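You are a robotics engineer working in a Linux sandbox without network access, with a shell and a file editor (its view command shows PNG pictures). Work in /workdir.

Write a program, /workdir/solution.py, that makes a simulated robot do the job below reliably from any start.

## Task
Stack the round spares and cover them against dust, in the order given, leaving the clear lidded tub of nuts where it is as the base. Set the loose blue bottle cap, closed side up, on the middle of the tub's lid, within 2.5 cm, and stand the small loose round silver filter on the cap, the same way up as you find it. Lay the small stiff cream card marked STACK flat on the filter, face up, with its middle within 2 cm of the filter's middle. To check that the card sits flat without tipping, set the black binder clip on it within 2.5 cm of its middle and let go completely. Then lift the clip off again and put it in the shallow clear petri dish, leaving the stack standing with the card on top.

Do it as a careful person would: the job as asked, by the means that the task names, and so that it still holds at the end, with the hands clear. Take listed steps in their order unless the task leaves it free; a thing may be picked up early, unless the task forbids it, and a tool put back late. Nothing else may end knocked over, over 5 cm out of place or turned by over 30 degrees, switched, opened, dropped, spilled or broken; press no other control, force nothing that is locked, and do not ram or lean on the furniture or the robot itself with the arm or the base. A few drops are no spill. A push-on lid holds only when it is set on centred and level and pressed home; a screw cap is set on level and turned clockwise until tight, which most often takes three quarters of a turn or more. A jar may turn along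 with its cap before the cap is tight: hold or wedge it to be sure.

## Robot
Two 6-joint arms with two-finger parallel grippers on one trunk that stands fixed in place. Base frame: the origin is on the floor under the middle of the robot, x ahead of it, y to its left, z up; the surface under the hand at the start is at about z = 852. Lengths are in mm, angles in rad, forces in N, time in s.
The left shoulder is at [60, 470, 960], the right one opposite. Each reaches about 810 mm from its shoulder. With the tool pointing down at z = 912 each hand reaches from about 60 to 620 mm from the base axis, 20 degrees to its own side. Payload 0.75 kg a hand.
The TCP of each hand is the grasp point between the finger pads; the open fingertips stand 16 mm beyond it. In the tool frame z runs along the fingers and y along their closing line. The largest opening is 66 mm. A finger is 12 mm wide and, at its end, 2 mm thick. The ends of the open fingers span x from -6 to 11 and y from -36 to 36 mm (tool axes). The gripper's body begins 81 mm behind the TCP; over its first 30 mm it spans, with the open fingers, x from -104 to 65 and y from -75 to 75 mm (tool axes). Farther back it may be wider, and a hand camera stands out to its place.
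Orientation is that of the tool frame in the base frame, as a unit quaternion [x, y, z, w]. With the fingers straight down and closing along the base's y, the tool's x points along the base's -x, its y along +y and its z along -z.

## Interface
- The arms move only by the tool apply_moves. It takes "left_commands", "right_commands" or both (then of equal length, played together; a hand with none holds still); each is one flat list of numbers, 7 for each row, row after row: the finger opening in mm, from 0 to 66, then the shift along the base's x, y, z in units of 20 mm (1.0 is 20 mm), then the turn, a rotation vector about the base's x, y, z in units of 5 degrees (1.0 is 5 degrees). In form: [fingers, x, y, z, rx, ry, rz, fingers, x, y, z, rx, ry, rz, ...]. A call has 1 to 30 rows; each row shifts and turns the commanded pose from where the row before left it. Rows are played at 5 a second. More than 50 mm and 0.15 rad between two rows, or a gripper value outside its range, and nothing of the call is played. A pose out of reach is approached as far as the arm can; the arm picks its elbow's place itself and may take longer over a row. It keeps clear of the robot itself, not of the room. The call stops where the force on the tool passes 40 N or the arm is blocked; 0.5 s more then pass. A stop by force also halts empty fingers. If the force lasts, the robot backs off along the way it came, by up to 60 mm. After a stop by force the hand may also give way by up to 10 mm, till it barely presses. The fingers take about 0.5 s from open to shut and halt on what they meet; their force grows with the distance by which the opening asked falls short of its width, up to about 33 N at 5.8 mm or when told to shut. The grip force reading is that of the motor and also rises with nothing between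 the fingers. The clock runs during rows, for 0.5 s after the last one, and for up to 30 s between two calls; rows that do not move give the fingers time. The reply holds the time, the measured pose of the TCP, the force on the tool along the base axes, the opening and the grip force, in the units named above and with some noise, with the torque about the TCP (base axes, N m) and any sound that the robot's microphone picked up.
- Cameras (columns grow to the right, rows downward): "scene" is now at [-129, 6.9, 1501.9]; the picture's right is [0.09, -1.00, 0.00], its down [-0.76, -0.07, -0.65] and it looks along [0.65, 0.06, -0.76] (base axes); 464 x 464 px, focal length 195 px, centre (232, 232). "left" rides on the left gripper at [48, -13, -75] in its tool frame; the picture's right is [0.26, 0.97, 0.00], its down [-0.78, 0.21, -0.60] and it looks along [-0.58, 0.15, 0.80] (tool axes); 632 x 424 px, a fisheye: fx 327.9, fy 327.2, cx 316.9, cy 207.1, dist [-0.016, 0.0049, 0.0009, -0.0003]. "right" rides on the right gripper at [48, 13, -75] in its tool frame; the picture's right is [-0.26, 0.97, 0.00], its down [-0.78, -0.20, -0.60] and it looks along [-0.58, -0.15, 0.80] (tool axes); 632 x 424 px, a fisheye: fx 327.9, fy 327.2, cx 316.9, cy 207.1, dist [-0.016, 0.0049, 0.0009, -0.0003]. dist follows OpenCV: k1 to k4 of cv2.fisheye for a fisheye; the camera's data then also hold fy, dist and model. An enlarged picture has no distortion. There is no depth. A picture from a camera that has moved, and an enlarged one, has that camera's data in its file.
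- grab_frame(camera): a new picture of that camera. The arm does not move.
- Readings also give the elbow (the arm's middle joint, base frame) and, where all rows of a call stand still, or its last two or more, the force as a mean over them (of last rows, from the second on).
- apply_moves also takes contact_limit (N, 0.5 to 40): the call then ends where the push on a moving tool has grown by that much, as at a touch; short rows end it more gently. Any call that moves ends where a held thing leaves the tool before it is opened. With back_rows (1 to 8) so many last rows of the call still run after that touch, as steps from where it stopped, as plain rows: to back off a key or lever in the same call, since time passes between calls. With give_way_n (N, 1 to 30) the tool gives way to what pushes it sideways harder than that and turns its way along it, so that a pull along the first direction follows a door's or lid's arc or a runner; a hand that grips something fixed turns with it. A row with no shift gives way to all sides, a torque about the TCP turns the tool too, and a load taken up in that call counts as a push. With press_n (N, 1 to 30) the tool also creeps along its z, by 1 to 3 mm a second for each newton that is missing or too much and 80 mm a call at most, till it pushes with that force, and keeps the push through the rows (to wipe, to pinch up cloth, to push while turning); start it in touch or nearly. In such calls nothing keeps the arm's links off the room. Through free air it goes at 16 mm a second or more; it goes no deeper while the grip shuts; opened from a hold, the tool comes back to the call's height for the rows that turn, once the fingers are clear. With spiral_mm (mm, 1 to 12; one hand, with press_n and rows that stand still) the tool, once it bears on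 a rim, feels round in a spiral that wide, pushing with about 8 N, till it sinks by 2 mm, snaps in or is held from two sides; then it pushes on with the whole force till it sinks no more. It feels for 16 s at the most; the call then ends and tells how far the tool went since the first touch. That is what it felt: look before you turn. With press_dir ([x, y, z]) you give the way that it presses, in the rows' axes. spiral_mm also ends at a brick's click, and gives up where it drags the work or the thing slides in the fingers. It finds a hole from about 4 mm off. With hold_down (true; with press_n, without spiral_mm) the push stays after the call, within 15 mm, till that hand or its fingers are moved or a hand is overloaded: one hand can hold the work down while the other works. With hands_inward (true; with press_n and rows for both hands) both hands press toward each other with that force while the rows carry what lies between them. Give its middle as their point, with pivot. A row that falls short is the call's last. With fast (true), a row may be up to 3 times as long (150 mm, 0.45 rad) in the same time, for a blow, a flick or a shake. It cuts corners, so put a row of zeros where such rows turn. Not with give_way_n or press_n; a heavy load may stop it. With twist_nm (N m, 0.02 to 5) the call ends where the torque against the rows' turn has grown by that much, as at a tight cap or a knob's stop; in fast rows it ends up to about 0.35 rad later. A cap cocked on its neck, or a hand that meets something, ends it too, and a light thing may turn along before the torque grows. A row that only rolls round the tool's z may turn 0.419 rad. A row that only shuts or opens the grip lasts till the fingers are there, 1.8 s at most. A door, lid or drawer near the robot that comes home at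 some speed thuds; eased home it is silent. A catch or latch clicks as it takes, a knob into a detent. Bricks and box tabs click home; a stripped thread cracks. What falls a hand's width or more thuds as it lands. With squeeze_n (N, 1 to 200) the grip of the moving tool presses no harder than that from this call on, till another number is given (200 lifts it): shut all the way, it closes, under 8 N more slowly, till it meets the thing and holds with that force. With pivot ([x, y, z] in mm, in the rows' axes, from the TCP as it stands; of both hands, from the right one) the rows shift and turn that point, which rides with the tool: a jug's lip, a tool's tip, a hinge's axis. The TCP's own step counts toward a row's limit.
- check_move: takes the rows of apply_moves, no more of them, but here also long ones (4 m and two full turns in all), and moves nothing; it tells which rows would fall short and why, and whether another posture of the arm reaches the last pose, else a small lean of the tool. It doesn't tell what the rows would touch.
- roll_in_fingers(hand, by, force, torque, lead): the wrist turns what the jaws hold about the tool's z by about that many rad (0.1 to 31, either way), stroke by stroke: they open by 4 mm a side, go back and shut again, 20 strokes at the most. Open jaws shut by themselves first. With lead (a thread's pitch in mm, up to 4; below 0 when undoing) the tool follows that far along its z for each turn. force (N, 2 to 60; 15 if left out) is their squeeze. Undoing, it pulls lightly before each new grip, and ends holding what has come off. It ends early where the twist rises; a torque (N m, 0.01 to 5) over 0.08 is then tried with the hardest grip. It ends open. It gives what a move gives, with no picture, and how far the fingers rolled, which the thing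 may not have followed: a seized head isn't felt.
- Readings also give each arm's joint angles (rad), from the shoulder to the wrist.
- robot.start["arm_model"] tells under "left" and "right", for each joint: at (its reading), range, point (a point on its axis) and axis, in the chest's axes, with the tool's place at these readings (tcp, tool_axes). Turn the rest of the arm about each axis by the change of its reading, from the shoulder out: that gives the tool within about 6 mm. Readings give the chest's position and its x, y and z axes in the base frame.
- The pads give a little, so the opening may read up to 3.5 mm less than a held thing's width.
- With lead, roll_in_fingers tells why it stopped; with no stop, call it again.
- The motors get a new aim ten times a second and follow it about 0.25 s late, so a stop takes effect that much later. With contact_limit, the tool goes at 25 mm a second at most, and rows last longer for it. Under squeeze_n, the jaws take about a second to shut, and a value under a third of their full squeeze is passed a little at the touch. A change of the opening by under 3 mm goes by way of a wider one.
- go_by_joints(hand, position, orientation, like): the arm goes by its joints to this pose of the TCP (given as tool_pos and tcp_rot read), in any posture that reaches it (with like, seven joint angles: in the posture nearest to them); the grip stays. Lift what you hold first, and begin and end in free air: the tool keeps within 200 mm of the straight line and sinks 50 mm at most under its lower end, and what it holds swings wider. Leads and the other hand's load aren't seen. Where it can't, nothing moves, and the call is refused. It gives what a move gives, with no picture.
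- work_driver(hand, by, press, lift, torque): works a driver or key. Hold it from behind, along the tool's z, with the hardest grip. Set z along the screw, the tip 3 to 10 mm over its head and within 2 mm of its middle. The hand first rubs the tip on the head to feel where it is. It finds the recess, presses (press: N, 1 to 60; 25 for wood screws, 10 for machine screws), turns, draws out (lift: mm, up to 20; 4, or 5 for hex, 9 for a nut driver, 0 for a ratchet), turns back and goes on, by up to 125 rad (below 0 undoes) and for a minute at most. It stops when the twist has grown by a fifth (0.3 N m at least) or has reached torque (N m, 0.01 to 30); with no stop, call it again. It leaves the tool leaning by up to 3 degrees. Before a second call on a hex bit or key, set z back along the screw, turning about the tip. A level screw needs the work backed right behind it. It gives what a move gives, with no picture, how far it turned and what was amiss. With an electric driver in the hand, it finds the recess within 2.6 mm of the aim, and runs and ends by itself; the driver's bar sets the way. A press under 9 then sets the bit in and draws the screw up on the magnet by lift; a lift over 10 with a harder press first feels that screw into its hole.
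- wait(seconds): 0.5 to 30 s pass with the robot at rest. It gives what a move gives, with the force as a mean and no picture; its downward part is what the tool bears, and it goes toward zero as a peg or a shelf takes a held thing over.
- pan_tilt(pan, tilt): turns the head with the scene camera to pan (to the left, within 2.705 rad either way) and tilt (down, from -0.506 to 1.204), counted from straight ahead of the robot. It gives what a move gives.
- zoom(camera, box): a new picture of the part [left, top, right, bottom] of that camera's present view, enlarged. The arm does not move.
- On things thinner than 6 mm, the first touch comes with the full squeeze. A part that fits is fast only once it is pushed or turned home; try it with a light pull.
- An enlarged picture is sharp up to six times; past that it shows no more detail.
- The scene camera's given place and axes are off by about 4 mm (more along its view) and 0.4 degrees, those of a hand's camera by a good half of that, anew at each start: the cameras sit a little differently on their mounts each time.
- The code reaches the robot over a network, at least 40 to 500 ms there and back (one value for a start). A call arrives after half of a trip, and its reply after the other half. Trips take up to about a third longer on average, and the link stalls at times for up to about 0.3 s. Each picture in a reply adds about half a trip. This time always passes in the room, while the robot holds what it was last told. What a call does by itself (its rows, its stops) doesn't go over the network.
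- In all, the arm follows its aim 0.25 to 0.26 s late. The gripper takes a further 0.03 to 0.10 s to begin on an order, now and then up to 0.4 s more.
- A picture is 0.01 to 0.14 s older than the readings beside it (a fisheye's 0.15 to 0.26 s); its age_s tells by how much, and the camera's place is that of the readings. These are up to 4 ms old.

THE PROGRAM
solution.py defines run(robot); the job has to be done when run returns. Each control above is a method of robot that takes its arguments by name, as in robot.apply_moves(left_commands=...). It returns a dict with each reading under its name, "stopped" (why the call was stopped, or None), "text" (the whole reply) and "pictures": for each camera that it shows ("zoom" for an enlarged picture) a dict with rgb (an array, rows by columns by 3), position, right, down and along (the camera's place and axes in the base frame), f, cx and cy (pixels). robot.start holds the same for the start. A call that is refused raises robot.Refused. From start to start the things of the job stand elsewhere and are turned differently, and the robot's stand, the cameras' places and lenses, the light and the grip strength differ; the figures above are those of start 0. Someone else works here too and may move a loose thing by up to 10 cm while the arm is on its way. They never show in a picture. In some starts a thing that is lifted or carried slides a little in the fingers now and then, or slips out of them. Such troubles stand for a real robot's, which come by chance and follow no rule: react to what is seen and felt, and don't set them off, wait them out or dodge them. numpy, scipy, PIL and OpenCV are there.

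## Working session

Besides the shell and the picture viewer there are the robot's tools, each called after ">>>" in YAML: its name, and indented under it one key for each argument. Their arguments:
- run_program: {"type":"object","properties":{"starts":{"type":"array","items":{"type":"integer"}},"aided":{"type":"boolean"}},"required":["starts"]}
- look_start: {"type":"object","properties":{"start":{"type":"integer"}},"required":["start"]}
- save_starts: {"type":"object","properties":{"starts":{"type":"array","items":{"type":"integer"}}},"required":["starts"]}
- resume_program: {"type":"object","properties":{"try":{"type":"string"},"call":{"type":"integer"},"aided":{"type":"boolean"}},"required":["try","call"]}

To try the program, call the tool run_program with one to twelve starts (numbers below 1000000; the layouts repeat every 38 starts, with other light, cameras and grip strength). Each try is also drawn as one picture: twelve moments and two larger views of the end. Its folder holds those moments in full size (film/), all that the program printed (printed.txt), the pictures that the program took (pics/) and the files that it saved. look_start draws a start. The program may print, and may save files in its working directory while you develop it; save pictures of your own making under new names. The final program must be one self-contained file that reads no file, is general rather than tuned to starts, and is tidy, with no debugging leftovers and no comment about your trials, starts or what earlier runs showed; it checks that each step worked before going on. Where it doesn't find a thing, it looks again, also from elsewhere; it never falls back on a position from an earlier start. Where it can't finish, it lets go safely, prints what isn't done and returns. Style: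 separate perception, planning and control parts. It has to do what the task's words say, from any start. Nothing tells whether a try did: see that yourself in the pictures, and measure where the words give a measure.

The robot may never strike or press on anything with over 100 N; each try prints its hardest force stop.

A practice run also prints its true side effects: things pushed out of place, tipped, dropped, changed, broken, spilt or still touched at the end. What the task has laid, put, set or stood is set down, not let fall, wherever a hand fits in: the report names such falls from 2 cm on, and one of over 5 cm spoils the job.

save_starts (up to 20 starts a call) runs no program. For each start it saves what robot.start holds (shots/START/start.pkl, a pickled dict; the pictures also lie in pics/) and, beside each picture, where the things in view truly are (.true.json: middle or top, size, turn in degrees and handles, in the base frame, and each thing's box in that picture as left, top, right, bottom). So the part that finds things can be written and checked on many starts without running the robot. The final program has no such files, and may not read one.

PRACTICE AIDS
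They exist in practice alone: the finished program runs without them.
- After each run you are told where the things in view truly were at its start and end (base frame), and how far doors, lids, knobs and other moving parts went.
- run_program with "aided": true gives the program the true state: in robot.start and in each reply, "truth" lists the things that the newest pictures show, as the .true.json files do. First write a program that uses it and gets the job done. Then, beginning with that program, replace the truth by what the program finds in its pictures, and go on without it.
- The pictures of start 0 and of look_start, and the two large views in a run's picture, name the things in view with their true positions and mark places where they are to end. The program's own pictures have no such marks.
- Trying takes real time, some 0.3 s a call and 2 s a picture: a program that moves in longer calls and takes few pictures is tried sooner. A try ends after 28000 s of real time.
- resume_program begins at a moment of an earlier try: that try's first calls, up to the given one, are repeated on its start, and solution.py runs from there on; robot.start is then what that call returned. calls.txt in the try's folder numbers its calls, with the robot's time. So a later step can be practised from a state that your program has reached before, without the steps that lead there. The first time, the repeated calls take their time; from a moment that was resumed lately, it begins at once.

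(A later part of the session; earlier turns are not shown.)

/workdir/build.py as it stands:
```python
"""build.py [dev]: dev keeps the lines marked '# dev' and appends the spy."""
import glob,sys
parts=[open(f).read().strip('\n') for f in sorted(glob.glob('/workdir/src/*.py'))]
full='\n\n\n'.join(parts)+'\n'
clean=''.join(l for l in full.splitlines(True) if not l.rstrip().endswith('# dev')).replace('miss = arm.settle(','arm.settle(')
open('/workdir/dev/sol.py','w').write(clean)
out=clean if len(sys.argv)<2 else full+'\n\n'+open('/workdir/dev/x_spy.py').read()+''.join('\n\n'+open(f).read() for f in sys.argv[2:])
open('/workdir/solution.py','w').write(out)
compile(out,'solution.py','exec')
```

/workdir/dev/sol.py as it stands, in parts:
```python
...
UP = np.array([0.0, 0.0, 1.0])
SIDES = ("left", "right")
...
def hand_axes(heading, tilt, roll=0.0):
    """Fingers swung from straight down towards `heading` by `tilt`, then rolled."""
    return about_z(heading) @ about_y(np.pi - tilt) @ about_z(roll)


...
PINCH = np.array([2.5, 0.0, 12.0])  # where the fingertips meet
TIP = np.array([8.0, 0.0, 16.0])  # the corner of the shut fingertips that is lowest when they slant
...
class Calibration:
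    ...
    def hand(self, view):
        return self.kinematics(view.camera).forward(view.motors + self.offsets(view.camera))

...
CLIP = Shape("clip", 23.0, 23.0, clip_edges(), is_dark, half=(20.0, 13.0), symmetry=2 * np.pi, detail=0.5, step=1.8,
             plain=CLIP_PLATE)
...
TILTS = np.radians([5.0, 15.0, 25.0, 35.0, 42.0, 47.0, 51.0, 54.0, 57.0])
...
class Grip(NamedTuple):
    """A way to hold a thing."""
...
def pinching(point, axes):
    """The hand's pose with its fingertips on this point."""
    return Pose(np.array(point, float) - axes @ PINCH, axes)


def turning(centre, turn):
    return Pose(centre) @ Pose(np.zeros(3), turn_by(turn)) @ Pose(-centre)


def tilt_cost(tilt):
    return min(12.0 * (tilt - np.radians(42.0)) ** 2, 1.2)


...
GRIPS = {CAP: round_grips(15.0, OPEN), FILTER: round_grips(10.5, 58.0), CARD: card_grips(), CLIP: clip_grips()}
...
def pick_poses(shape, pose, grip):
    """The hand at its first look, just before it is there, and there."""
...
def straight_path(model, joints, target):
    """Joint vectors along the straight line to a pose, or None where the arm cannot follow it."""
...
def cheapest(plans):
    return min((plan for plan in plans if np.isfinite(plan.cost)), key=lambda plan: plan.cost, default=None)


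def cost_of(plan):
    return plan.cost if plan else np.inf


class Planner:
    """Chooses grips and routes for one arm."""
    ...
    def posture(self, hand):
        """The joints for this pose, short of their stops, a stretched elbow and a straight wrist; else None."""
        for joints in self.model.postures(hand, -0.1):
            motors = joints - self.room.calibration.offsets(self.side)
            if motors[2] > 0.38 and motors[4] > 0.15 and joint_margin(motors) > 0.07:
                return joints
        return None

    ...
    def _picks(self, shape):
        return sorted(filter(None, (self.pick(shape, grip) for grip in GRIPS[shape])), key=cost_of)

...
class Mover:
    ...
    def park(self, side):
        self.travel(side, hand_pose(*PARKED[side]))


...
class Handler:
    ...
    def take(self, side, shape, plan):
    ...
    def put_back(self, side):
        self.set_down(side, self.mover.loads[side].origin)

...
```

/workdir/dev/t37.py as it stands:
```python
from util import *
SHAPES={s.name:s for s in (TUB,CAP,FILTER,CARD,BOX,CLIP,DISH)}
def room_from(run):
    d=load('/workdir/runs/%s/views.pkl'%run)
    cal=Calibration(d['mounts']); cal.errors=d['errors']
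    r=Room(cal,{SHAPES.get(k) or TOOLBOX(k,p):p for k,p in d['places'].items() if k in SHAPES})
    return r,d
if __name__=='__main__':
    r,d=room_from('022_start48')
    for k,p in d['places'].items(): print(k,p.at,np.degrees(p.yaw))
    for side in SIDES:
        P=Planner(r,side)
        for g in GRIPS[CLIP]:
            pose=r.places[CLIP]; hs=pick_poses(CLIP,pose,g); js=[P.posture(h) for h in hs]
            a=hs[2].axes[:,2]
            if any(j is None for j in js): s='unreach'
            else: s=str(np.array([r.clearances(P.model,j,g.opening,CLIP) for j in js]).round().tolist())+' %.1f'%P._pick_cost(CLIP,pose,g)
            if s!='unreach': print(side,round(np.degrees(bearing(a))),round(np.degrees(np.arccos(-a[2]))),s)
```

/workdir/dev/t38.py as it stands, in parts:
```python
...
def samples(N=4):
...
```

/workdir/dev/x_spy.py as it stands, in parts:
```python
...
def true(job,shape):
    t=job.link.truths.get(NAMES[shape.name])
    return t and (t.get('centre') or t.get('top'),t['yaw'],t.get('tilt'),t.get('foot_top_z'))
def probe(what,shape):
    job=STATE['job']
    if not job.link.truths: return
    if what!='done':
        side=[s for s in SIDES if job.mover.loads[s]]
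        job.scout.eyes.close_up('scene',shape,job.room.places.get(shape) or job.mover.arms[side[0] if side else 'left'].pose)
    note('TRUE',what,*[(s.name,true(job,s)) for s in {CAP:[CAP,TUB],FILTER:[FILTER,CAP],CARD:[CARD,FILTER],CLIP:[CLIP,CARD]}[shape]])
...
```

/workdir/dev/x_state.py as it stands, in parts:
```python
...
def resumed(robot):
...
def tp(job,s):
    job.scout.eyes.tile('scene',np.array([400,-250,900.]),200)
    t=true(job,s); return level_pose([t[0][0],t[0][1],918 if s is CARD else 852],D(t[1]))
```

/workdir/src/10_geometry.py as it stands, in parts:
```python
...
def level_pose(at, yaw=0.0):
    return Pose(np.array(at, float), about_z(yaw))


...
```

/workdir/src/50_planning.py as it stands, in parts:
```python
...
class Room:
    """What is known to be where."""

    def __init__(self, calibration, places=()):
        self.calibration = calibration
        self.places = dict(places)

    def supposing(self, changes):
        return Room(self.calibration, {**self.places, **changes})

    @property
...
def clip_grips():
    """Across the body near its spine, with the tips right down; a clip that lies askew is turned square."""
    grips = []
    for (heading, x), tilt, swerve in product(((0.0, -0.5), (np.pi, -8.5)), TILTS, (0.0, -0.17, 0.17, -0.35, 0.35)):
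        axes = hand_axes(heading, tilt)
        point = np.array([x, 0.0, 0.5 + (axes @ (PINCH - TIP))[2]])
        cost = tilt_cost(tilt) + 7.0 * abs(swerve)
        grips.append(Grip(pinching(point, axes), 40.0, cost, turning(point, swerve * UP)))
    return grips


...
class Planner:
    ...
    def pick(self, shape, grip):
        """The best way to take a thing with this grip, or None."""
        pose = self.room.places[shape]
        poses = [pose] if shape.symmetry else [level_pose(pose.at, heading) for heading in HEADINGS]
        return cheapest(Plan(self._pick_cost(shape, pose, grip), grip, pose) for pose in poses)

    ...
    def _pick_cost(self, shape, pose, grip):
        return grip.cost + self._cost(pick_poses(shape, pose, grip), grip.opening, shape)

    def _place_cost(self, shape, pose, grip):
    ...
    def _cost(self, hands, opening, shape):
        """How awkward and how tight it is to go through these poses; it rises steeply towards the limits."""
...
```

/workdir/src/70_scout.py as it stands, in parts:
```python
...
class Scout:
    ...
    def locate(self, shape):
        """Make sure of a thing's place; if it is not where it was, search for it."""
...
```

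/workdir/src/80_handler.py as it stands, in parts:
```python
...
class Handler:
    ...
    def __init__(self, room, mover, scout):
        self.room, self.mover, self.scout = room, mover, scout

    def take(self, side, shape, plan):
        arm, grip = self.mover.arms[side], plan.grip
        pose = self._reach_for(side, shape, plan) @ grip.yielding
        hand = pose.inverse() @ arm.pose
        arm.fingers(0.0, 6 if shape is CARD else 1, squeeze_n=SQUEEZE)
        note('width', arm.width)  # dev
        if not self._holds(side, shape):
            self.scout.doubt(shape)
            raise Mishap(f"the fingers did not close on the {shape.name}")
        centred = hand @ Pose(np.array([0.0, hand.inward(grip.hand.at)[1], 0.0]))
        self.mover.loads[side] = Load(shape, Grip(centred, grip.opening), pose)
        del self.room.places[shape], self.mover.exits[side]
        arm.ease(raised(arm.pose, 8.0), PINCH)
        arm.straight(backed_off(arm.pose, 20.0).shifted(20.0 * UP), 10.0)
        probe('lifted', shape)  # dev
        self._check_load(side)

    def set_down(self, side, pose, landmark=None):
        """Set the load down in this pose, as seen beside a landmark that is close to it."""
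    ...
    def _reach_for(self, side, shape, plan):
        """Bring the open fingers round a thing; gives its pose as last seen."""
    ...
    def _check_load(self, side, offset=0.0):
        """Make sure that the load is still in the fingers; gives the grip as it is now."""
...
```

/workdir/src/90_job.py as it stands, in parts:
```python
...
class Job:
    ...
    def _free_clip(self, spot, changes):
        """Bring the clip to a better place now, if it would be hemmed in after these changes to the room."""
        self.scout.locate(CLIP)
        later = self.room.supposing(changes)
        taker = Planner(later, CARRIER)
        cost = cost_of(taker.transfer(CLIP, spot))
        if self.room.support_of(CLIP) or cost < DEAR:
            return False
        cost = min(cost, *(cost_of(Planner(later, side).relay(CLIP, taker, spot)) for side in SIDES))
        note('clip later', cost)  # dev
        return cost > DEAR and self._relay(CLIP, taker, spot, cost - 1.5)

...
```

```bash
cd /workdir; awk '/^\[(143|15[0-9]|16[0-9]|17[0-9]|18[0-9]|19[0-9]|20[0-9]|21[0-9]) /' runs/030_start65/log.txt | cut -c1-200; sed -n '188,215p' runs/030_start65/calls.txt | cut -c1-260
```

```text
[143 t266 v48] scene card 0.67 [ 0.03 -0.01  0.  ] 0.03
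[143 t266 v48] plan clip 7.52
[143 t266 v48] relay right 6.82 [437.03 -81.05 851.62]
[151 t284 v49] settle 0.39
[152 t284 v50] close clip 0.56 [-2.69 -0.12  1.67] -0.16
[153 t287 v50] eased [-0.28 -0.9   1.02]
[154 t289 v50] dipped [0.23 0.27 0.72]
[155 t291 v50] width 25.20
[158 t295 v51] TRUE lifted ('clip', ([500.0, -58.0, 909.0], -81.0, 2, [902.0, 916.0])) ('card', ([645.0, 92.0, 1023.0], -59.0, 0, [1022.0, 1023.0]))
[159 t295 v52] held clip 0.69 [ 0.71  0.41 -0.41] [0.03 0.09 0.01] 25.20
[161 t300 v53] held clip 0.71 [-1.68  1.16 -2.49] [-0.12 -0.12 -0.1 ] 25.20
[164 t305 v53] settle 1.20
[165 t305 v54] held clip 0.70 [ 0.26 -0.06 -0.15] [-0.02  0.04  0.  ] 25.20
[166 t308 v54] eased [-0.39 -0.19  4.34]
[167 t308 v55] TRUE down ('clip', ([445.0, -78.0, 858.0], -116.0, 1, [852.0, 865.0])) ('card', ([645.0, 92.0, 1023.0], -59.0, 0, [1022.0, 1023.0]))
[171 t318 v56] scene card 0.66 [0.01 0.01 0.  ] -0.04
[172 t318 v57] scene clip 0.60 [3.47 0.17 0.  ] 1.09
[173 t318 v58] scene card 0.66 [-0.03 -0.04  0.  ] -0.03
[173 t318 v58] plan clip 3.76
[176 t327 v59] close clip 0.60 [-2.31  2.16  1.17] -1.88
[178 t331 v59] settle 1.49
[179 t331 v60] close clip 0.60 [ 1.81 -0.23  0.06] -0.84
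[180 t336 v60] eased [ 2.39 -1.95  5.13]
[183 t340 v60] dipped [ 0.03 -1.71  4.55]
[184 t342 v60] width 25.20
[186 t347 v60] force left [12.4, -24.6, -6.4] q3 1.08
[187 t347 v61] TRUE lifted ('clip', ([438.0, -77.0, 891.0], -117.0, 4, [884.0, 899.0])) ('card', ([645.0, 92.0, 1023.0], -59.0, 0, [1022.0, 1023.0]))
[188 t347 v62] held clip 0.45 [-0.27  0.8  -1.61] [ 0.49 -1.2   0.11] 25.20
[188 t347 v62] place clip 3.47
[190 t354 v63] close card 0.87 [-2.39  0.97  1.62] -0.05
[191 t354 v64] held clip 0.51 [-0.28  0.31  0.53] [-0.01  0.08 -0.04] 25.20
[193 t358 v64] force left [2.6, -2.5, 1.6] q3 0.66
[193 t358 v64] MISHAP the left arm was stopped: stopped in row 3 (left hand): the force on the tool passed its limit at 40 N (the readings are from after the stop); the commanded pose is now the measu
[194 t358 v65] TRUE mishap ('clip', ([651.0, 91.0, 1035.0], -125.0, 5, [1027.0, 1043.0])) ('card', ([645.0, 91.0, 1023.0], -59.0, 0, [1022.0, 1023.0]))
[196 t365 v66] scene card 0.65 [-0.14 -0.21  0.  ] 0.06
[196 t365 v66] place clip 3.45
[197 t372 v66] force left [-29.5, 19.0, -8.7] q3 0.69
[198 t372 v67] close card 0.76 [-2.61  0.88  1.55] -0.17
[199 t372 v68] held clip 0.43 [-0.14 -0.05 -0.33] [-0.02 -0.03 -0.05] 24.80
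[200 t375 v68] force left [28.5, -18.6, 3.6] q3 0.70
[202 t378 v68] force left [-1.2, -0.5, -0.9] q3 0.71
[202 t378 v68] MISHAP the left arm was stopped: stopped in row 3 (left hand): the force on the tool passed its limit at 40 N (the readings are from after the stop); the commanded pose is now the measu
[203 t378 v69] TRUE mishap ('clip', ([652.0, 91.0, 1038.0], -125.0, 7, [1029.0, 1047.0])) ('card', ([645.0, 91.0, 1023.0], -59.0, 0, [1022.0, 1023.0]))
[205 t385 v70] scene card 0.67 [-0.05 -0.02  0.  ] -0.02
[205 t385 v70] place clip 3.50
[207 t392 v71] close card 0.76 [-2.54  0.95  1.34] -0.07
[208 t392 v72] held clip 0.35 [-0.28 -0.3  -0.77] [ 1.17 -0.75 -1.59] 24.80
[210 t397 v72] force left [24.4, -15.9, 4.1] q3 0.72
[210 t397 v72] settle 0.96
[211 t397 v73] close card 0.70 [-5.45  2.58  0.17] 1.65
[212 t397 v74] held clip 0.40 [-0.28  0.26  0.51] [ 0.03 -0.05  0.  ] 24.80
[213 t402 v74] eased [-0.22 -0.41  6.51]
[214 t402 v75] TRUE down ('clip', ([639.0, 97.0, 1036.0], -125.0, 5, [1027.0, 1044.0])) ('card', ([639.0, 94.0, 1023.0], -57.0, 0, [1022.0, 1023.0]))
[218 t413 v76] scene card 0.59 [-5.87  2.74  0.  ] 2.00
[219 t413 v77] scene clip 0.53 [-5.63  1.19  0.  ] -0.73
[219 t413 v77] DONE clip card
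[219 t413 v77] TRUE done ('clip', ([638.0, 97.0, 1029.0], -127.0, 0, [1022.0, 1035.0])) ('card', ([639.0, 94.0, 1023.0], -57.0, 0, [1022.0, 1023.0]))
188 347.4 s zoom
189 353.6 s apply_moves
190 353.8 s zoom
191 354.1 s zoom
192 357.3 s apply_moves
193 358.5 s apply_moves
194 358.6 s zoom
195 365.3 s apply_moves
196 365.4 s zoom
197 372.2 s apply_moves
198 372.3 s zoom
199 372.6 s zoom
200 375.4 s apply_moves
201 376.6 s apply_moves
202 378.0 s apply_moves
203 378.1 s zoom
204 384.8 s apply_moves
205 384.9 s zoom
206 391.7 s apply_moves
207 391.9 s zoom
208 392.2 s zoom
209 395.2 s apply_moves
210 396.6 s apply_moves
211 396.8 s zoom
212 397.1 s zoom
213 401.7 s apply_moves
214 401.9 s zoom
215 403.4 s apply_moves
```

```bash
cd /workdir; sed -i 's/return cost > DEAR and self._relay(CLIP, taker, spot, cost - 1.5)/return cost > DEAR and self._relay(CLIP, taker, spot, cost)/' src/90_job.py; python3 build.py; cd dev; cat > t62.py <<'E'
from t38 import *
import sys,time
def grips(sw):
    gs=[]
    for (heading, x), tilt, swerve in product(((0.0, -0.5), (np.pi, -8.5)), TILTS, sw):
        axes = hand_axes(heading, tilt)
        point = np.array([x, 0.0, 0.5 + (axes @ (PINCH - TIP))[2]])
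        gs.append(Grip(pinching(point, axes), 40.0, tilt_cost(tilt) + 7.0 * abs(swerve), turning(point, swerve * UP)))
    return gs
base=GRIPS[CLIP]; wide=grips((.52,-.52,.68,-.68))
tot=0;res=[]
for n,r,spot,gap in samples(3):
    GRIPS[CLIP]=base
    a=min(cost_of(cheapest(Planner(r,s)._picks(CLIP))) for s in SIDES); tot+=1
    if a>8:
        GRIPS[CLIP]=wide
        b=min(cost_of(cheapest(Planner(r,s)._picks(CLIP))) for s in SIDES)
        print(n,round(gap),round(a,1),round(b,1),flush=True)
print(tot)
E
time python3 t62.py
```

```text
1 109 8.3 5.3
2 37 inf 9.4
11 127 inf 8.6
21 235 inf 10.8
21 195 inf 6.9
159
real	0m21.052s
user	0m21.030s
sys	0m0.076s
```

```bash
cd /workdir/dev; cat mkres.py; cat x10.py; cat ../build.py; grep -n "DONE card\|plan clip" ../runs/030_start7[89]/log.txt ../runs/030_start80/log.txt | cut -c1-100; sed -n 1,80p spy.py 2>/dev/null | head -5; ls | tr '\n' ' '
```

```text
from t9 import *
d=load('/workdir/runs/'+sys.argv[1]+'/views.pkl')
open('x_state.py','w').write('ERRORS=%r\nPLACES=%r\n'%(d['errors'].tolist(),{k:(p.at.tolist(),float(p.yaw)) for k,p in d['places'].items()})+'''
def resumed(robot):
    pics={c:robot.grab_frame(camera=c)['pictures'][c] for c in ('scene','left','right')}
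    start=dict(robot.wait(seconds=0.5)); start['pictures']=pics
    class R:
        def __getattr__(self,n): return start if n=='start' else getattr(robot,n)
    job=Job(R()); spy(job); c=job.link.calibration; c.errors=np.array(ERRORS); c.scene_pose=Link._pose(pics['scene'])
    for s in (TUB,CAP,FILTER,CARD,BOX,CLIP,DISH):
        if s.name in PLACES: job.scout.record(s,level_pose(*PLACES[s.name]))
    for a in job.mover.arms.values(): a.swing(a.joints)
    return job
def tp(job,s):
    job.scout.eyes.tile('scene',np.array([400,-250,900.]),200)
    t=true(job,s); return level_pose([t[0][0],t[0][1],918 if s is CARD else 852],D(t[1]))
''')
def run(robot):
    job=resumed(robot); sc=job.scout; room=job.room
    for s in (CLIP,DISH): room.places.pop(s)
    sc.last_seen[CARD]=np.array([389,-307,918.]); room.places.pop(FILTER)
    sc.find(CARD); sc.find(BOX)
    for dip in (-2.,-1.,0.,1.5,3.):
      for way in (1,-1):
        card,box=room.places[CARD],room.places[BOX]
        start,end=card_stroke(card,box,card.shifted([0,way*35.,0]))
        if way<0: end=start+[0,-35.,0]
        plans={side:p.stroke(start,end) for side,p in job.mover.planners.items()}; side=min(SIDES,key=lambda s:cost_of(plans[s]))
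        try: job.handler.stroke(side,plans[side].pose,end-start,dip)
        except Mishap as m: print(m)
        job.mover.park(side); sc.find(CARD); sc.find(BOX)
        c2,b2=room.places[CARD],room.places[BOX]
        print('dip',dip,side,'stroke',(end-start).round(),'from',(start-card.at).round(),'card',(c2.at-card.at).round(1),round(np.degrees(c2.yaw-card.yaw)),'box',(b2.at-box.at).round(1))
"""build.py [dev]: dev keeps the lines marked '# dev' and appends the spy."""
import glob,sys
parts=[open(f).read().strip('\n') for f in sorted(glob.glob('/workdir/src/*.py'))]
full='\n\n\n'.join(parts)+'\n'
clean=''.join(l for l in full.splitlines(True) if not l.rstrip().endswith('# dev')).replace('miss = arm.settle(','arm.settle(')
open('/workdir/dev/sol.py','w').write(clean)
out=clean if len(sys.argv)<2 else full+'\n\n'+open('/workdir/dev/x_spy.py').read()+''.join('\n\n'+open(f).read() for f in sys.argv[2:])
open('/workdir/solution.py','w').write(out)
compile(out,'solution.py','exec')
../runs/030_start78/log.txt:80:[140 t313 v45] DONE card filter
../runs/030_start78/log.txt:85:[143 t313 v48] plan clip inf
../runs/030_start79/log.txt:79:[137 t295 v44] DONE card filter
../runs/030_start79/log.txt:84:[140 t295 v47] plan clip 3.09
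../runs/030_start79/log.txt:111:[176 t365 v61] plan clip 1.70
../runs/030_start79/log.txt:132:[210 t444 v72] DONE card filter
../runs/030_start80/log.txt:80:[141 t256 v45] DONE card filter
../runs/030_start80/log.txt:85:[144 t256 v48] plan clip 2.19
../runs/030_start80/log.txt:110:[181 t316 v62] plan clip 1.67
../runs/030_start80/log.txt:133:[211 t384 v73] DONE card filter
__pycache__ base.py err0.py err1.py fit.py fit2.py fr.py held_cap.pkl held_clip.pkl held_filter.pkl heldfits_cap.pkl heldfits_clip.pkl heldfits_filter.pkl looks.py mkres.py print.npy reg.py reg2.py sol.py surveys.pkl t1.py t10.py t11.py t12.py t13.py t14.py t15.py t16.py t17.py t18.py t19.py t2.py t20.py t21.py t22.py t23.py t24.py t25.py t26.py t27.py t28.py t29.py t3.py t30.py t31.py t32.py t33.py t34.py t35.py t36.py t37.py t38.py t39.py t4.py t40.py t41.py t42.py t43.py t44.py t45.py t5.py t50.py t51.py t52.py t53.py t54.py t54_0.pkl t54_1.pkl t55.py t56.py t57.py t58.py t59.py t6.py t60.py t61.py t62.py t7.py t8.py t9.py util.py x1.py x10.py x2.py x3.py x4.py x5.py x6.py x7.py x8.py x9.py x_common.py x_spy.py x_state.py 
```

```bash
cd /workdir; cat src/70_scout.py; cat dev/x_spy.py; sed -i 's/for (heading, x), tilt, swerve in product(((0.0, -0.5), (np.pi, -8.5)), TILTS, (0.0, -0.17, 0.17, -0.35, 0.35)):/for (heading, x), tilt, swerve in product(((0.0, -0.5), (np.pi, -8.5)), TILTS, np.radians(range(-40, 41, 10))):/' src/50_planning.py; python3 build.py; cd dev; python3 mkres.py 030_start80; cat > x11.py <<'E'
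def run(robot):
    job=resumed(robot); sc=job.scout; room=job.room
    room.places.pop(CLIP); sc.last_seen[CLIP]=tp(job,CLIP).at
    P=job.mover.planners['left']
    for sw in (30,-30,40,-40,40,-40,30,-30):
        sc.locate(CLIP); before=true(job,CLIP)
        gs=[g for g in GRIPS[CLIP] if abs(np.degrees(np.arctan2(g.yielding.axes[1,0],g.yielding.axes[0,0]))-sw)<1]
        plan=cheapest(filter(None,(P.pick(CLIP,g) for g in gs)))
        if plan is None: print(sw,'no plan'); continue
        try:
            job.handler.take('left',CLIP,plan)
            a=job.mover.arms['left']; print('SW',sw,round(plan.cost,1),'tilt',round(np.degrees(np.arccos(-plan.grip.hand.axes[2,2]))),'width',a.width,before,'->',true(job,CLIP))
            job.handler.put_back('left')
        except Mishap as m: print('SW',sw,m,job.mover.arms['left'].width)
        job.mover.park('left')
E
cd ..; python3 build.py dev dev/x_state.py dev/x11.py
```

```text
# ======================================================================================
# Keeping track of the things
# ======================================================================================

SURVEY_POSES = {
    "left": [((350, 270, 1090), (-35, 0, 0)), ((330, 330, 1060), (-10, 15, 45)), ((400, 180, 1070), (-65, 20, -40)),
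             ((500, 300, 1080), (-25, 30, 0)), ((420, 40, 1100), (-35, 45, 60)), ((380, 60, 1090), (-80, 35, -50)),
             ((300, 200, 1060), (-50, 5, 0))],
    "right": [((320, -170, 1090), (50, 0, 0)), ((340, -80, 1070), (65, 15, 40)), ((330, -130, 1060), (25, 20, -45)),
              ((460, -230, 1110), (25, 5, 0)), ((420, -60, 1090), (50, 35, 0)), ((330, -20, 1080), (70, 25, -60))]}
LOOKOUTS = [  # a hand, its pose, and the middle of the part of the bench that it sees from there
    ("right", ((470, -270, 1100), (15, 5, 0)), (580.0, -240.0)),
    ("right", ((430, -90, 1100), (42, 18, 0)), (540.0, 0.0)),
    ("right", ((290, -170, 1100), (40, 0, 0)), (370.0, -100.0)),
    ("left", ((500, 230, 1110), (-25, 15, 0)), (640.0, 170.0)),
    ("left", ((300, 170, 1100), (-45, 0, 0)), (380.0, 100.0)),
    ("left", ((340, 370, 1100), (-15, 0, 0)), (450.0, 340.0))]
HOLDERS = {CAP: (TUB,), FILTER: (TUB, CAP), CARD: (FILTER,), CLIP: (TUB, CARD, DISH, BOX)}
SIGHT = Pose(PINCH, about_y(-0.48))  # in the hand's frame, with z along the line of sight of its camera
IN_HAND = {  # how far a thing may have shifted along, and turned about, those axes
    CAP: (3.0, 0.7, 1.2, 0.02, 0.1, 0.02), FILTER: (3.0, 0.7, 1.2, 0.02, 0.1, 0.02),
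    CARD: (4.0, 0.3, 4.0, 0.03, 0.08, 0.02), CLIP: (3.0, 0.5, 0.6, 0.008, 0.008, 0.008)}


class Scout:
    """Finds out what is where, with whichever camera can tell."""

    def __init__(self, link, room, mover):
        self.link, self.room, self.mover = link, room, mover
        self.eyes = Eyes(link)
        self.tiles = []
        self.last_seen = {}
        self.screened = set()  # the things that only a hand's camera could find
        self.doubts = []  # things, and poses in which they seemed to be but were not met

    def survey(self):
        """Map the bench, and calibrate the arms and the cameras on that map."""
        calibration = self.link.calibration
        self.link.call("pan_tilt", pan=0.0, tilt=0.75)
        wide = self.link.picture("scene")
        tiles = [self.link.enlarged("scene", wide.project(middle), 0.0) for middle in TILE_MIDDLES]
        calibration.set_map(tiles)
        for side in SIDES:
            matched = 0
            for pose in SURVEY_POSES[side]:
                self.mover.fly(side, hand_pose(*pose))
                matched += calibration.learn(self.link.picture(side), (15, 3) if matched else (40, 8, 3))
            self.mover.fly(side, hand_pose(*PARKED[side]))
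        for view in list(calibration.sightings):
            calibration.learn(view, (3,))
        note('misfit', [round(calibration.misfit(side), 4) for side in SIDES], len(calibration.sightings))  # dev
        if max(map(calibration.misfit, SIDES)) > 0.01:
            raise Trouble("the cameras could not be calibrated")
        self.tiles = [calibration.corrected(view) for view in tiles]
        toolbox = find_toolbox(calibration.corrected(wide), self.room.bench)
        if toolbox:
            self.record(*toolbox)

    def record(self, shape, pose):
        self.room.places[shape], self.last_seen[shape] = pose, pose.at
        self.screened.discard(shape)

    def doubt(self, shape):
        self.doubts.append((shape, self.room.places[shape]))
        self.screened.discard(shape)

    def locate(self, shape):
        """Make sure of a thing's place; if it is not where it was, search for it."""
        if shape in self.screened and shape in self.room.places:
            return
        known = self.room.places.pop(shape, None)
        if known:
            pose = self.remeasure("scene", shape, known)
            if pose:
                return self.record(shape, pose)
            support = self.room.support_of(shape, known.at)
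            if support and shape is not CARD:
                self.locate(support)
        self.find(shape)

    def find(self, shape):
        """Search for a thing wherever it could be, from one viewpoint after another."""
        self.room.places.pop(shape, None)
        best, camera = Fit(None, 0.0), None
        for views in self._viewpoints(shape):
            fits = [fit for places in self._surfaces(shape) for fit in search(shape, views, places)]
            note('search', shape.name, views[0].camera, [(round(float(f.quality), 2), f.pose.at.round().tolist()) for f in sorted(fits, key=lambda f: -f.quality)[:3]])  # dev
            if views[0].camera == "scene":  # a fit counts only in a picture that has all of it in view
                fits = [fit for pose in shortlist(shape, fits) for fit in candidates(
                    self.eyes.close_up("scene", shape, pose), shape, places_about(shape, pose.at, 4.0 * shape.step))]
                note('again', shape.name, [(round(float(f.quality), 2), f.pose.at.round().tolist()) for f in sorted(fits, key=lambda f: -f.quality)[:3]])  # dev
            for fit in fits:
                if self._belief(shape, fit) > best.quality:
                    best, camera = Fit(fit.pose, self._belief(shape, fit)), views[0].camera
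            if best.quality > CONVINCING[shape]:
                break
        if best.quality < CONVINCING[shape] * (0.7 if shape in (CLIP, DISH, BOX) else 0.85):
            raise Trouble(f"the {shape.name} cannot be found")
        self.record(shape, best.pose)
        if camera != "scene":
            self.screened.add(shape)

    def remeasure(self, camera, shape, pose):
        """The thing's pose as this camera has it, if that is near the one expected; else None."""
        if camera == "scene":
            fit = self.eyes.measure(camera, shape, Leeway(pose, shape.standing(3.5)))
            note('scene', shape.name, fit.quality, fit.pose.at - pose.at, np.degrees(wrap(fit.pose.yaw - pose.yaw)))  # dev
            return fit.pose if self._belief(shape, fit) > 0.8 * CONVINCING[shape] else None
        play, depth = (3.5, 3.5) if self.mover.arms[camera].pose.axes[2, 2] > -0.3 else (2.5, 1.5)
        fit = self.eyes.measure(camera, shape, Leeway(pose, shape.standing(play) + np.r_[depth * UP, 0.0, 0.0, 0.0]))
        note('close', shape.name, fit.quality, fit.pose.at - pose.at, np.degrees(wrap(fit.pose.yaw - pose.yaw)))  # dev
        return fit.pose if fit.quality > PRESENT else None

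    def confirm(self, camera, shape, pose):
        """The same; it is a mishap if the thing seems to be gone, unless a search has led back to this place."""
        seen, known = self.remeasure(camera, shape, pose), self.room.places[shape]
        if seen or self._doubted(shape, known) or (shape is not CLIP and self.remeasure("scene", shape, known)):
            return seen or pose
        self.doubt(shape)
        raise Mishap(f"the {shape.name} is not where it was")

    def grip_seen(self, side, offset):
        """The hand's pose in the frame of the thing that it holds, or None if that is not seen there.

        The hand's camera sees the card edge on, so that is left to the scene camera, to which the
        hand seems `offset` short of its readings."""
        shape, grip, _ = self.mover.loads[side]
        hand = self.mover.arms[side].pose
        camera, least, spreads = side, PRESENT, np.outer((0.35, 1.0, 2.5), IN_HAND[shape])
        if shape is CARD:
            hand, camera, least = hand.shifted(-offset), "scene", 0.5
        else:  # things slide down, across the line of sight; a fit far along that line would be a false one
            spreads[:, 2] = IN_HAND[shape][2]
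        pose = hand @ grip.hand.inverse()
        fit = self.eyes.measure(camera, shape, *(Leeway(pose, spread, hand @ SIGHT) for spread in spreads))
        note('held', shape.name, fit.quality, pose.change_to(fit.pose)[:3], np.degrees(pose.change_to(fit.pose)[3:] @ hand.axes), self.mover.arms[side].width)  # dev
        return fit.pose.inverse() @ hand if fit.quality > least else None

    def _doubted(self, shape, pose):
        return sum(other is shape and is_same(shape, pose, place) for other, place in self.doubts)

    def _belief(self, shape, fit):
        return fit.quality - 0.15 * self._doubted(shape, fit.pose)

    def _surfaces(self, shape):
        """The grids of places at which the thing could stand."""
        if shape is BOX:
            return [places_about(shape, np.r_[self.room.places[CARD].at[:2], self.room.bench], 120.0)]
        level = self.room.bench + (BOX.height if shape is CARD else 0.0)
        holders = HOLDERS.get(shape, ()) if shape in self.last_seen else ()
        return ([level_grid(SEARCH_AREA, level, shape.step).reshape(-1, 3)]
                + [places_about(shape, self.room.top_of(holder), holder.radius) for holder in holders
                   if holder in self.room.places])

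    def _viewpoints(self, shape):
        """Sets of pictures to search, from the handiest to those for which a hand has to move."""
        hint = self.last_seen.get(shape)
        if shape is BOX:
            hint = self.room.places[CARD].at - BOX.height / 2 * UP
        if hint is None:
            yield self.tiles
            hint = self.room.places[BOX].at + [150.0, 0.0, 0.0] if BOX in self.room.places else TILE_MIDDLES.mean(0)
        else:
            yield [self.eyes.tile("scene", hint, min(150.0 + shape.radius, 210.0))]
            yield [self.eyes.tile("scene", middle) for middle in TILE_MIDDLES]
        yield [self.eyes.tile("scene", middle + [90.0, 100.0, 0.0]) for middle in TILE_MIDDLES]
        for side, pose, middle in sorted(LOOKOUTS, key=lambda lookout: norm(lookout[2] - hint[:2])):
            if not self.mover.loads[side]:
                self.mover.travel(side, hand_pose(*pose))
                spots = np.r_[middle, self.room.bench] + 75.0 * spokes(4, 0.5)
                views = [self.eyes.tile(side, spot, 100.0) for spot in spots]
                self.mover.park(side)
                yield views
import pickle, time, json
np.set_printoptions(suppress=True,linewidth=200,precision=2)
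D=np.radians
LOG=open('log.txt','a'); STATE={'views':[],'n':0}
NAMES={'tub':'tub lid','cap':'cap','filter':'spare filter','card':'sample card','clip':'binder clip','dish':'weighing dish','glove box':'box of nitrile gloves'}
def note(*a):
    l=STATE.get('link')
    print('[%d t%.0f v%d]'%(STATE['n'],l.readings['t'] if l else 0,len(STATE['views'])-1),*[('%.2f'%x if isinstance(x,float) else x) for x in a],file=LOG,flush=True)
def conv(o):
    if isinstance(o,View): return {'__view':1,**{k:conv(v) for k,v in o.__dict__.items()}}
    if isinstance(o,Pose): return {'__pose':1,'at':o.at,'axes':o.axes}
    if isinstance(o,(list,tuple)): return [conv(x) for x in o]
    if isinstance(o,dict): return {k:conv(v) for k,v in o.items()}
    return o
def dumpviews(name,obj): pickle.dump(conv(obj),open(name,'wb'))
def spy(job):
    link=job.link; STATE['link']=link; STATE['job']=job
    link.truths={t['name']:t for t in link.robot.start.get('truth') or []}
    call=link.call
    def c(*a,**k):
        STATE['n']+=1
        r=call(*a,**k)
        for t in r.get('truth') or []: link.truths[t['name']]=t
        if a[0]=='apply_moves':
            s='left' if 'left_commands' in k else 'right'; F=r[s+'_force']
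            if norm(np.array(F))>27 or r['stopped']: note('force',s,F,'q3',r[s+'_joint angles'][3])
        return r
    link.call=c
    eyes=job.scout.eyes; close=eyes.close_up
    def cu(camera,shape,pose):
        v=close(camera,shape,pose)
        STATE['views'].append({'view':v,'shape':shape.name,'pose':pose,'truth':dict(link.truths),'hand':{s:a.pose for s,a in job.mover.arms.items()},'n':STATE['n']}); return v
    eyes.close_up=cu
def true(job,shape):
    t=job.link.truths.get(NAMES[shape.name])
    return t and (t.get('centre') or t.get('top'),t['yaw'],t.get('tilt'),t.get('foot_top_z'))
def probe(what,shape):
    job=STATE['job']
    if not job.link.truths: return
    if what!='done':
        side=[s for s in SIDES if job.mover.loads[s]]
        job.scout.eyes.close_up('scene',shape,job.room.places.get(shape) or job.mover.arms[side[0] if side else 'left'].pose)
    note('TRUE',what,*[(s.name,true(job,s)) for s in {CAP:[CAP,TUB],FILTER:[FILTER,CAP],CARD:[CARD,FILTER],CLIP:[CLIP,CARD]}[shape]])
def finish(job):
    note('cpu',time.process_time())
    dumpviews('views.pkl',{'looks':STATE['views'],'survey':job.scout.tiles,'errors':job.link.calibration.errors,'mounts':job.link.calibration.mounts,'places':{s.name:p for s,p in job.room.places.items()}})
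```

>>> resume_program:
  try: "030_start80"
  call: 141
  aided: true

```text
start 80: the program ran to its end; ended at 525 s after 135 calls; force stops 0; side effects: none; picture: runs/031_start80/film.png
truly, at the start (base frame, mm): cap middle [650.0, 300.0, 865.0], turned -90.0 degrees; tub lid middle [647.0, 178.0, 973.0], turned 60.0 degrees; spare filter middle [470.0, 424.0, 863.0], turned 51.0 degrees; sample card middle [470.0, -155.0, 918.0], turned -90.0 degrees; binder clip middle [544.0, -8.0, 858.0], turned -136.0 degrees; weighing dish top [400.0, 214.0, 856.0], turned 54.0 degrees; pump button middle [323.0, 797.0, 1042.0], slid to -0.0 (shut 0.0, open 2.0); right lid latch middle [348.0, 735.0, 978.0], turned to 90.0 degrees (shut 0.0, open 90.0); printer flap middle [322.0, 845.0, 985.0], turned to 0.0 degrees (shut 0.0, open 80.0); print button middle [325.0, 892.0, 1042.0], slid to -0.0 (shut 0.0, open 2.0); box of nitrile gloves middle [470.0, -220.0, 885.0], turned -90.0 degrees; analyser lid middle [380.0, 982.0, 1181.0], turned to 183.5 degrees (shut 0.0, open 184.0); clip jaw middle [545.0, -9.0, 864.0], turned to -0.0 degrees (shut 0.0, open 35.0); petri dish middle [400.0, 214.0, 859.0], turned 54.0 degrees; mains connector middle [604.0, -11.0, 860.0], turned 0.0 degrees; right fuse cap middle [323.0, 1034.0, 915.0], turned -91.0 degrees
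truly, at the end (base frame, mm): cap middle [648.0, 177.0, 987.0], turned -90.0 degrees; tub lid middle [647.0, 178.0, 973.0], turned 60.0 degrees; spare filter middle [646.0, 176.0, 1011.0], turned 51.0 degrees; sample card middle [646.0, 176.0, 1023.0], turned -61.0 degrees; binder clip middle [552.0, -8.0, 858.0], turned -132.0 degrees; weighing dish top [400.0, 214.0, 856.0], turned 54.0 degrees; petri dish middle [400.0, 214.0, 859.0], turned 54.0 degrees; box of nitrile gloves middle [470.0, -220.0, 885.0], turned -90.0 degrees; left toolbox latch middle [632.0, -339.0, 991.0], turned to -0.0 degrees (shut 0.0, open 100.0); right lid latch middle [348.0, 735.0, 978.0], turned to 90.0 degrees (shut 0.0, open 90.0)
truly, parts that move: pump button slides from 0 (shut) to 2 (open) mm: -0 at the start, -0 to -0 on the way, -0 at the end; right lid latch turns from 0 (shut) to 90 (open) degrees: 90 at the start, 90 to 90 on the way, 90 at the end; printer flap turns from 0 (shut) to 80 (open) degrees: 0 at the start, 0 to 0 on the way, 0 at the end; print button slides from 0 (shut) to 2 (open) mm: -0 at the start, -0 to -0 on the way, -0 at the end; analyser lid turns from 0 (shut) to 184 (open) degrees: 183.5 at the start, 183.5 to 183.5 on the way, 183.5 at the end; clip jaw turns from 0 (shut) to 35 (open) degrees: -0 at the start, -0 to 6.8 on the way, -0 at the end; left toolbox latch turns from 0 (shut) to 100 (open) degrees: -0 at the start, -0 to -0 on the way, -0 at the end; toolbox lid turns from 0 (shut) to 105 (open) degrees: -0 at the start, -0 to -0 on the way, -0 at the end
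SW 30 5.5 tilt 47 width 25.7 ([544.0, -8.0, 858.0], -136.0, 0, [852.0, 864.0]) -> ([537.0, -12.0, 891.0], -103.0, 1, [884.0, 897.0])
SW -30 4.8 tilt 42 width 25.7 ([547.0, -10.0, 858.0], -102.0, 0, [852.0, 864.0]) -> ([546.0, -8.0, 899.0], -132.0, 3, [892.0, 906.0])
SW 40 the left hand cannot go straight to [556.  -7. 885.] 39.7
SW -40 the left hand cannot go straight to [550. -19. 883.] 39.7
SW 40 the left hand cannot go straight to [557.  -7. 885.] 39.7
SW -40 the left hand cannot go straight to [550. -19. 882.] 39.7
SW 30 5.9 tilt 47 width 25.4 ([550.0, -8.0, 858.0], -133.0, 0, [852.0, 864.0]) -> ([531.0, -15.0, 887.0], -101.0, 2, [880.0, 894.0])
SW -30 4.8 tilt 42 width 25.7 ([546.0, -9.0, 858.0], -102.0, 0, [852.0, 864.0]) -> ([545.0, -8.0, 897.0], -133.0, 5, [889.0, 905.0])
```

```bash
cd /workdir; sed -n 20,40p runs/031_start80/log.txt | cut -c1-140; sed -n '/^class Kinematics/,/^NOMINAL/p' src/10_geometry.py
```

```text
[34 t322 v10] force left [-21.7, 17.0, 0.6] q3 0.97
[35 t323 v10] settle 0.38
[36 t323 v11] close clip 0.60 [-1.81  0.29  2.58] 2.81
[37 t327 v11] eased [-0.03 -1.01 -0.14]
[38 t329 v11] dipped [-1.49 -0.15 -0.41]
[39 t330 v11] width 25.70
[42 t335 v12] TRUE lifted ('clip', ([546.0, -8.0, 899.0], -132.0, 3, [892.0, 906.0])) ('card', ([646.0, 176.0, 1023.0], -61.0, 0, [1022.0, 1
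[43 t335 v13] held clip 0.46 [-0.36 -2.87  1.55] [-0.43 -2.4   1.5 ] 25.70
[45 t338 v14] held clip 0.50 [ 0.15 -0.02  1.03] [-0.02  0.02  0.01] 25.70
[48 t344 v14] settle 0.08
[49 t344 v15] held clip 0.54 [ 0.46 -0.11  0.81] [0.05 0.02 0.03] 25.70
[50 t347 v15] eased [-0.17 -1.67  1.6 ]
[51 t347 v16] TRUE down ('clip', ([550.0, -9.0, 860.0], -131.0, 3, [852.0, 867.0])) ('card', ([646.0, 176.0, 1023.0], -61.0, 0, [1022.0, 102
[55 t360 v17] scene clip 0.50 [ 2.47 -2.19  0.  ] 1.31
[57 t365 v18] close clip 0.56 [ 1.13 -0.04  2.44] 1.32
[58 t367 v18] force left [-15.6, 26.1, 1.2] q3 0.80
[60 t373 v19] scene clip 0.52 [ 0.5  -0.51  0.  ] -0.40
[62 t378 v20] close clip 0.54 [-2.95 -2.81 -0.92] -6.24
[63 t382 v20] force left [-27.9, 14.8, -0.7] q3 0.69
[65 t387 v21] scene clip 0.49 [-0.6   0.48  0.  ] -0.72
[67 t393 v22] close clip 0.62 [1.67 0.15 2.03] 3.20
class Kinematics:
    """An arm's geometry; the left arm's roll joints count the other way round (`mirror`)."""
    shoulder: np.ndarray
    mirror: float

    def chain(self, joints):
        """The elbow, the wrist and the pose of the TCP."""
        axes = about_z(self.mirror * joints[0]) @ about_y(joints[1])
        elbow = self.shoulder + axes @ UPPER_ARM
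        axes = axes @ about_y(joints[2])
        wrist = elbow + FOREARM * axes[:, 2]
        axes = axes @ about_z(self.mirror * joints[3]) @ about_y(joints[4]) @ about_z(self.mirror * joints[5])
        return elbow, wrist, Pose(wrist + WRIST_TO_TCP * axes[:, 2], axes)

    def forward(self, joints):
        return self.chain(joints)[2]

    def jacobian(self, joints):
        pose = self.forward(joints)
        return np.array([pose.change_to(self.forward(joints + step)) / 1e-4 for step in 1e-4 * np.eye(6)]).T

    def postures(self, pose, margin=0.1):
        """The elbow-up joint vectors that give this pose, `margin` inside the joints' ranges."""
        upper = norm(UPPER_ARM)
        wrist = pose.at - WRIST_TO_TCP * pose.axes[:, 2] - self.shoulder
        span = norm(wrist)
        if not 100.0 < span < upper + FOREARM:
            return []
        heading, slope = bearing(wrist), np.arctan2(norm(wrist[:2]), wrist[2])
        above = np.arccos((upper ** 2 + span ** 2 - FOREARM ** 2) / (2 * upper * span))
        below = np.arccos((FOREARM ** 2 + span ** 2 - upper ** 2) / (2 * FOREARM * span))
        shoulder = slope - above - np.arctan2(UPPER_ARM[0], UPPER_ARM[2])
        rest = (about_z(heading) @ about_y(slope + below)).T @ pose.axes
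        found = []
        for flip in (1.0, -1.0):
            joints = np.array([self.mirror * heading, shoulder, slope + below - shoulder,
                               self.mirror * np.arctan2(flip * rest[1, 2], flip * rest[0, 2]),
                               flip * np.arccos(np.clip(rest[2, 2], -1.0, 1.0)),
                               self.mirror * np.arctan2(flip * rest[2, 1], -flip * rest[2, 0])])
            if np.all(joints > JOINT_RANGE[:, 0] + margin) and np.all(joints < JOINT_RANGE[:, 1] - margin):
                found.append(joints)
        return found

    def nearest_posture(self, pose, joints):
        found = self.postures(pose, margin=0.03)
        return min(found, key=lambda other: np.abs(other - joints).sum()) if found else None

    def sharpened(self, joints, pose):
        """Coarse joint readings, improved with the finer reading of the tool's pose."""
        weight = np.repeat([1 / 0.1, 1 / 0.0007], 3)
        slope = weight[:, None] * self.jacobian(joints)
        miss = weight * self.forward(joints).change_to(pose)
        return joints + np.linalg.solve(slope.T @ slope + np.eye(6) / 0.0007 ** 2, slope.T @ miss)


NOMINAL = {"left": Kinematics(np.array([60.0, 470.0, 960.0]), -1.0),
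```

```bash
cd /workdir/dev; cat > t63.py <<'E'
from t37 import *
r,d=room_from('030_start80'); r.places[CLIP]=level_pose([553,-9,852],np.radians(-132-90))
P=Planner(r,'left')
for yaw in (-222,-42):
  r.places[CLIP]=level_pose([553,-9,852],np.radians(yaw))
  for sw in (40,-40):
    gs=[g for g in GRIPS[CLIP] if abs(np.degrees(np.arctan2(g.yielding.axes[1,0],g.yielding.axes[0,0]))-sw)<1]
    plan=cheapest(filter(None,(P.pick(CLIP,g) for g in gs)))
    hs=pick_poses(CLIP,plan.pose,plan.grip); js=[P.posture(h) for h in hs]
    print(sw,round(plan.cost,1),np.round(js,2).tolist(),[h.at.round().tolist() for h in hs],straight_path(P.model,js[0],hs[1]) is None)
E
python3 t63.py; grep -n "JOINT_RANGE =" -A2 ../src/10_geometry.py
```

```text
40 14.9 [[1.02, 0.95, 0.87, -1.07, 0.94, 1.48], [0.95, 1.16, 0.54, -0.99, 0.95, 1.32], [0.95, 1.16, 0.54, -0.89, 0.97, 1.26]] [[513.0, -13.0, 911.0], [560.0, -15.0, 882.0], [551.0, -14.0, 868.0]] False
8:JOINT_RANGE = np.array([[-3.054, 3.054], [-1.815, 1.221], [0.035, 3.106],
9-                        [-3.054, 3.054], [-1.832, 2.199], [-3.054, 3.054]])
10-Traceback (most recent call last):
  File "/workdir/dev/t63.py", line 9, in <module>
    hs=pick_poses(CLIP,plan.pose,plan.grip); js=[P.posture(h) for h in hs]
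                       ^^^^^^^^^
AttributeError: 'NoneType' object has no attribute 'pose'
```

```bash
cd /workdir; python3 - <<'E'
import re
p='src/50_planning.py'; s=open(p).read()
s=s.replace('''    def __init__(self, calibration, places=()):
        self.calibration = calibration
        self.places = dict(places)

    def supposing(self, changes):
        return Room(self.calibration, {**self.places, **changes})
''','''    def __init__(self, calibration, places=(), failed_grips=()):
        self.calibration = calibration
        self.places, self.failed_grips = dict(places), list(failed_grips)

    def supposing(self, changes):
        return Room(self.calibration, {**self.places, **changes}, self.failed_grips)
''')
s=s.replace('''        return grip.cost + self._cost(pick_poses(shape, pose, grip), grip.opening, shape)
''','''        failures = sum(other is grip for other in self.room.failed_grips)
        return grip.cost + failures + self._cost(pick_poses(shape, pose, grip), grip.opening, shape)
''')
s=s.replace('''    for (heading, x), tilt, swerve in product(((0.0, -0.5), (np.pi, -8.5)), TILTS, np.radians(range(-40, 41, 10))):
''','''    for (heading, x), tilt, swerve in product(((0.0, -0.5), (np.pi, -8.5)), TILTS, np.linspace(-0.68, 0.68, 9)):
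''')
open(p,'w').write(s)
p='src/80_handler.py'; s=open(p).read()
s=s.replace('''        arm, grip = self.mover.arms[side], plan.grip
        pose = self._reach_for(side, shape, plan) @ grip.yielding
''','''        arm, grip = self.mover.arms[side], plan.grip
        self.room.failed_grips.append(grip)  # till it has worked
        pose = self._reach_for(side, shape, plan) @ grip.yielding
''')
s=s.replace('''        probe('lifted', shape)  # dev
        self._check_load(side)
''','''        probe('lifted', shape)  # dev
        self._check_load(side)
        self.room.failed_grips.pop()
''')
open(p,'w').write(s)
E
python3 build.py; cd dev; python3 mkres.py 030_start79; sed -i 's/for sw in (30,-30,40,-40,40,-40,30,-30)/for sw in (39,-39,-39,39,39,-39,29,-29)/' x11.py; cd ..; python3 build.py dev dev/x_state.py dev/x11.py; python3 -c "
import numpy as np; print(np.linspace(-0.68, 0.68, 9))"
```

```text
[-0.68 -0.51 -0.34 -0.17  0.    0.17  0.34  0.51  0.68]
```

>>> resume_program:
  try: "030_start79"
  call: 137
  aided: true

```text
start 79: the program ran to its end; ended at 444 s after 67 calls; force stops 0; side effects: none; picture: runs/032_start79/film.png
truly, at the start (base frame, mm): cap middle [600.0, 200.0, 865.0], turned -90.0 degrees; tub lid middle [559.0, 75.0, 973.0], turned -123.0 degrees; spare filter middle [415.0, 253.0, 863.0], turned -10.0 degrees; sample card middle [420.0, -255.0, 918.0], turned -90.0 degrees; binder clip middle [424.0, -162.0, 858.0], turned 40.0 degrees; weighing dish top [404.0, 91.0, 856.0], turned 143.0 degrees; read key middle [293.0, 755.0, 1128.0], slid to -0.0 (shut 0.0, open 2.0); pump button middle [273.0, 697.0, 1042.0], slid to -0.0 (shut 0.0, open 2.0); span key middle [293.0, 792.0, 1128.0], slid to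 -0.0 (shut 0.0, open 2.0); zero key middle [294.0, 830.0, 1128.0], slid to -0.0 (shut 0.0, open 2.0); right lid latch middle [298.0, 635.0, 978.0], turned to 90.0 degrees (shut 0.0, open 90.0); print button middle [275.0, 793.0, 1042.0], slid to -0.0 (shut 0.0, open 2.0); printer flap middle [272.0, 745.0, 985.0], turned to -0.0 degrees (shut 0.0, open 80.0); ignite key middle [295.0, 867.0, 1128.0], slid to -0.0 (shut 0.0, open 2.0); analyser lid middle [330.0, 882.0, 1181.0], turned to 183.5 degrees (shut 0.0, open 184.0); clip jaw middle [423.0, -161.0, 864.0], turned to -0.0 degrees (shut 0.0, open 35.0)
truly, at the end (base frame, mm): cap middle [559.0, 74.0, 987.0], turned -95.0 degrees; tub lid middle [557.0, 77.0, 973.0], turned -123.0 degrees; sample card middle [557.0, 75.0, 1023.0], turned -76.0 degrees; binder clip middle [427.0, -159.0, 858.0], turned 20.0 degrees; weighing dish top [404.0, 91.0, 856.0], turned 143.0 degrees; right lid latch middle [298.0, 635.0, 978.0], turned to 90.0 degrees (shut 0.0, open 90.0); pump button middle [273.0, 697.0, 1042.0], slid to -0.0 (shut 0.0, open 2.0); box of nitrile gloves middle [420.0, -320.0, 885.0], turned -90.0 degrees; left toolbox latch middle [582.0, -439.0, 991.0], turned to -0.0 degrees (shut 0.0, open 100.0); printer flap middle [272.0, 745.0, 985.0], turned to -0.0 degrees (shut 0.0, open 80.0); clip jaw middle [427.0, -158.0, 864.0], turned to -0.0 degrees (shut 0.0, open 35.0)
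truly, parts that move: read key slides from 0 (shut) to 2 (open) mm: -0 at the start, -0 to -0 on the way, -0 at the end; pump button slides from 0 (shut) to 2 (open) mm: -0 at the start, -0 to -0 on the way, -0 at the end; span key slides from 0 (shut) to 2 (open) mm: -0 at the start, -0 to -0 on the way, -0 at the end; zero key slides from 0 (shut) to 2 (open) mm: -0 at the start, -0 to -0 on the way, -0 at the end; right lid latch turns from 0 (shut) to 90 (open) degrees: 90 at the start, 90 to 90 on the way, 90 at the end; print button slides from 0 (shut) to 2 (open) mm: -0 at the start, -0 to -0 on the way, -0 at the end; printer flap turns from 0 (shut) to 80 (open) degrees: -0 at the start, -0 to -0 on the way, -0 at the end; ignite key slides from 0 (shut) to 2 (open) mm: -0 at the start, -0 to -0 on the way, -0 at the end
39 no plan
SW -39 the fingers did not close on the clip 28.6
-39 no plan
39 no plan
39 no plan
-39 no plan
SW 29 10.0 tilt 51 width 25.4 ([426.0, -161.0, 858.0], 30.0, 0, [852.0, 864.0]) -> ([422.0, -160.0, 894.0], 55.0, 5, [886.0, 903.0])
SW -29 the fingers did not close on the clip 28.5
```

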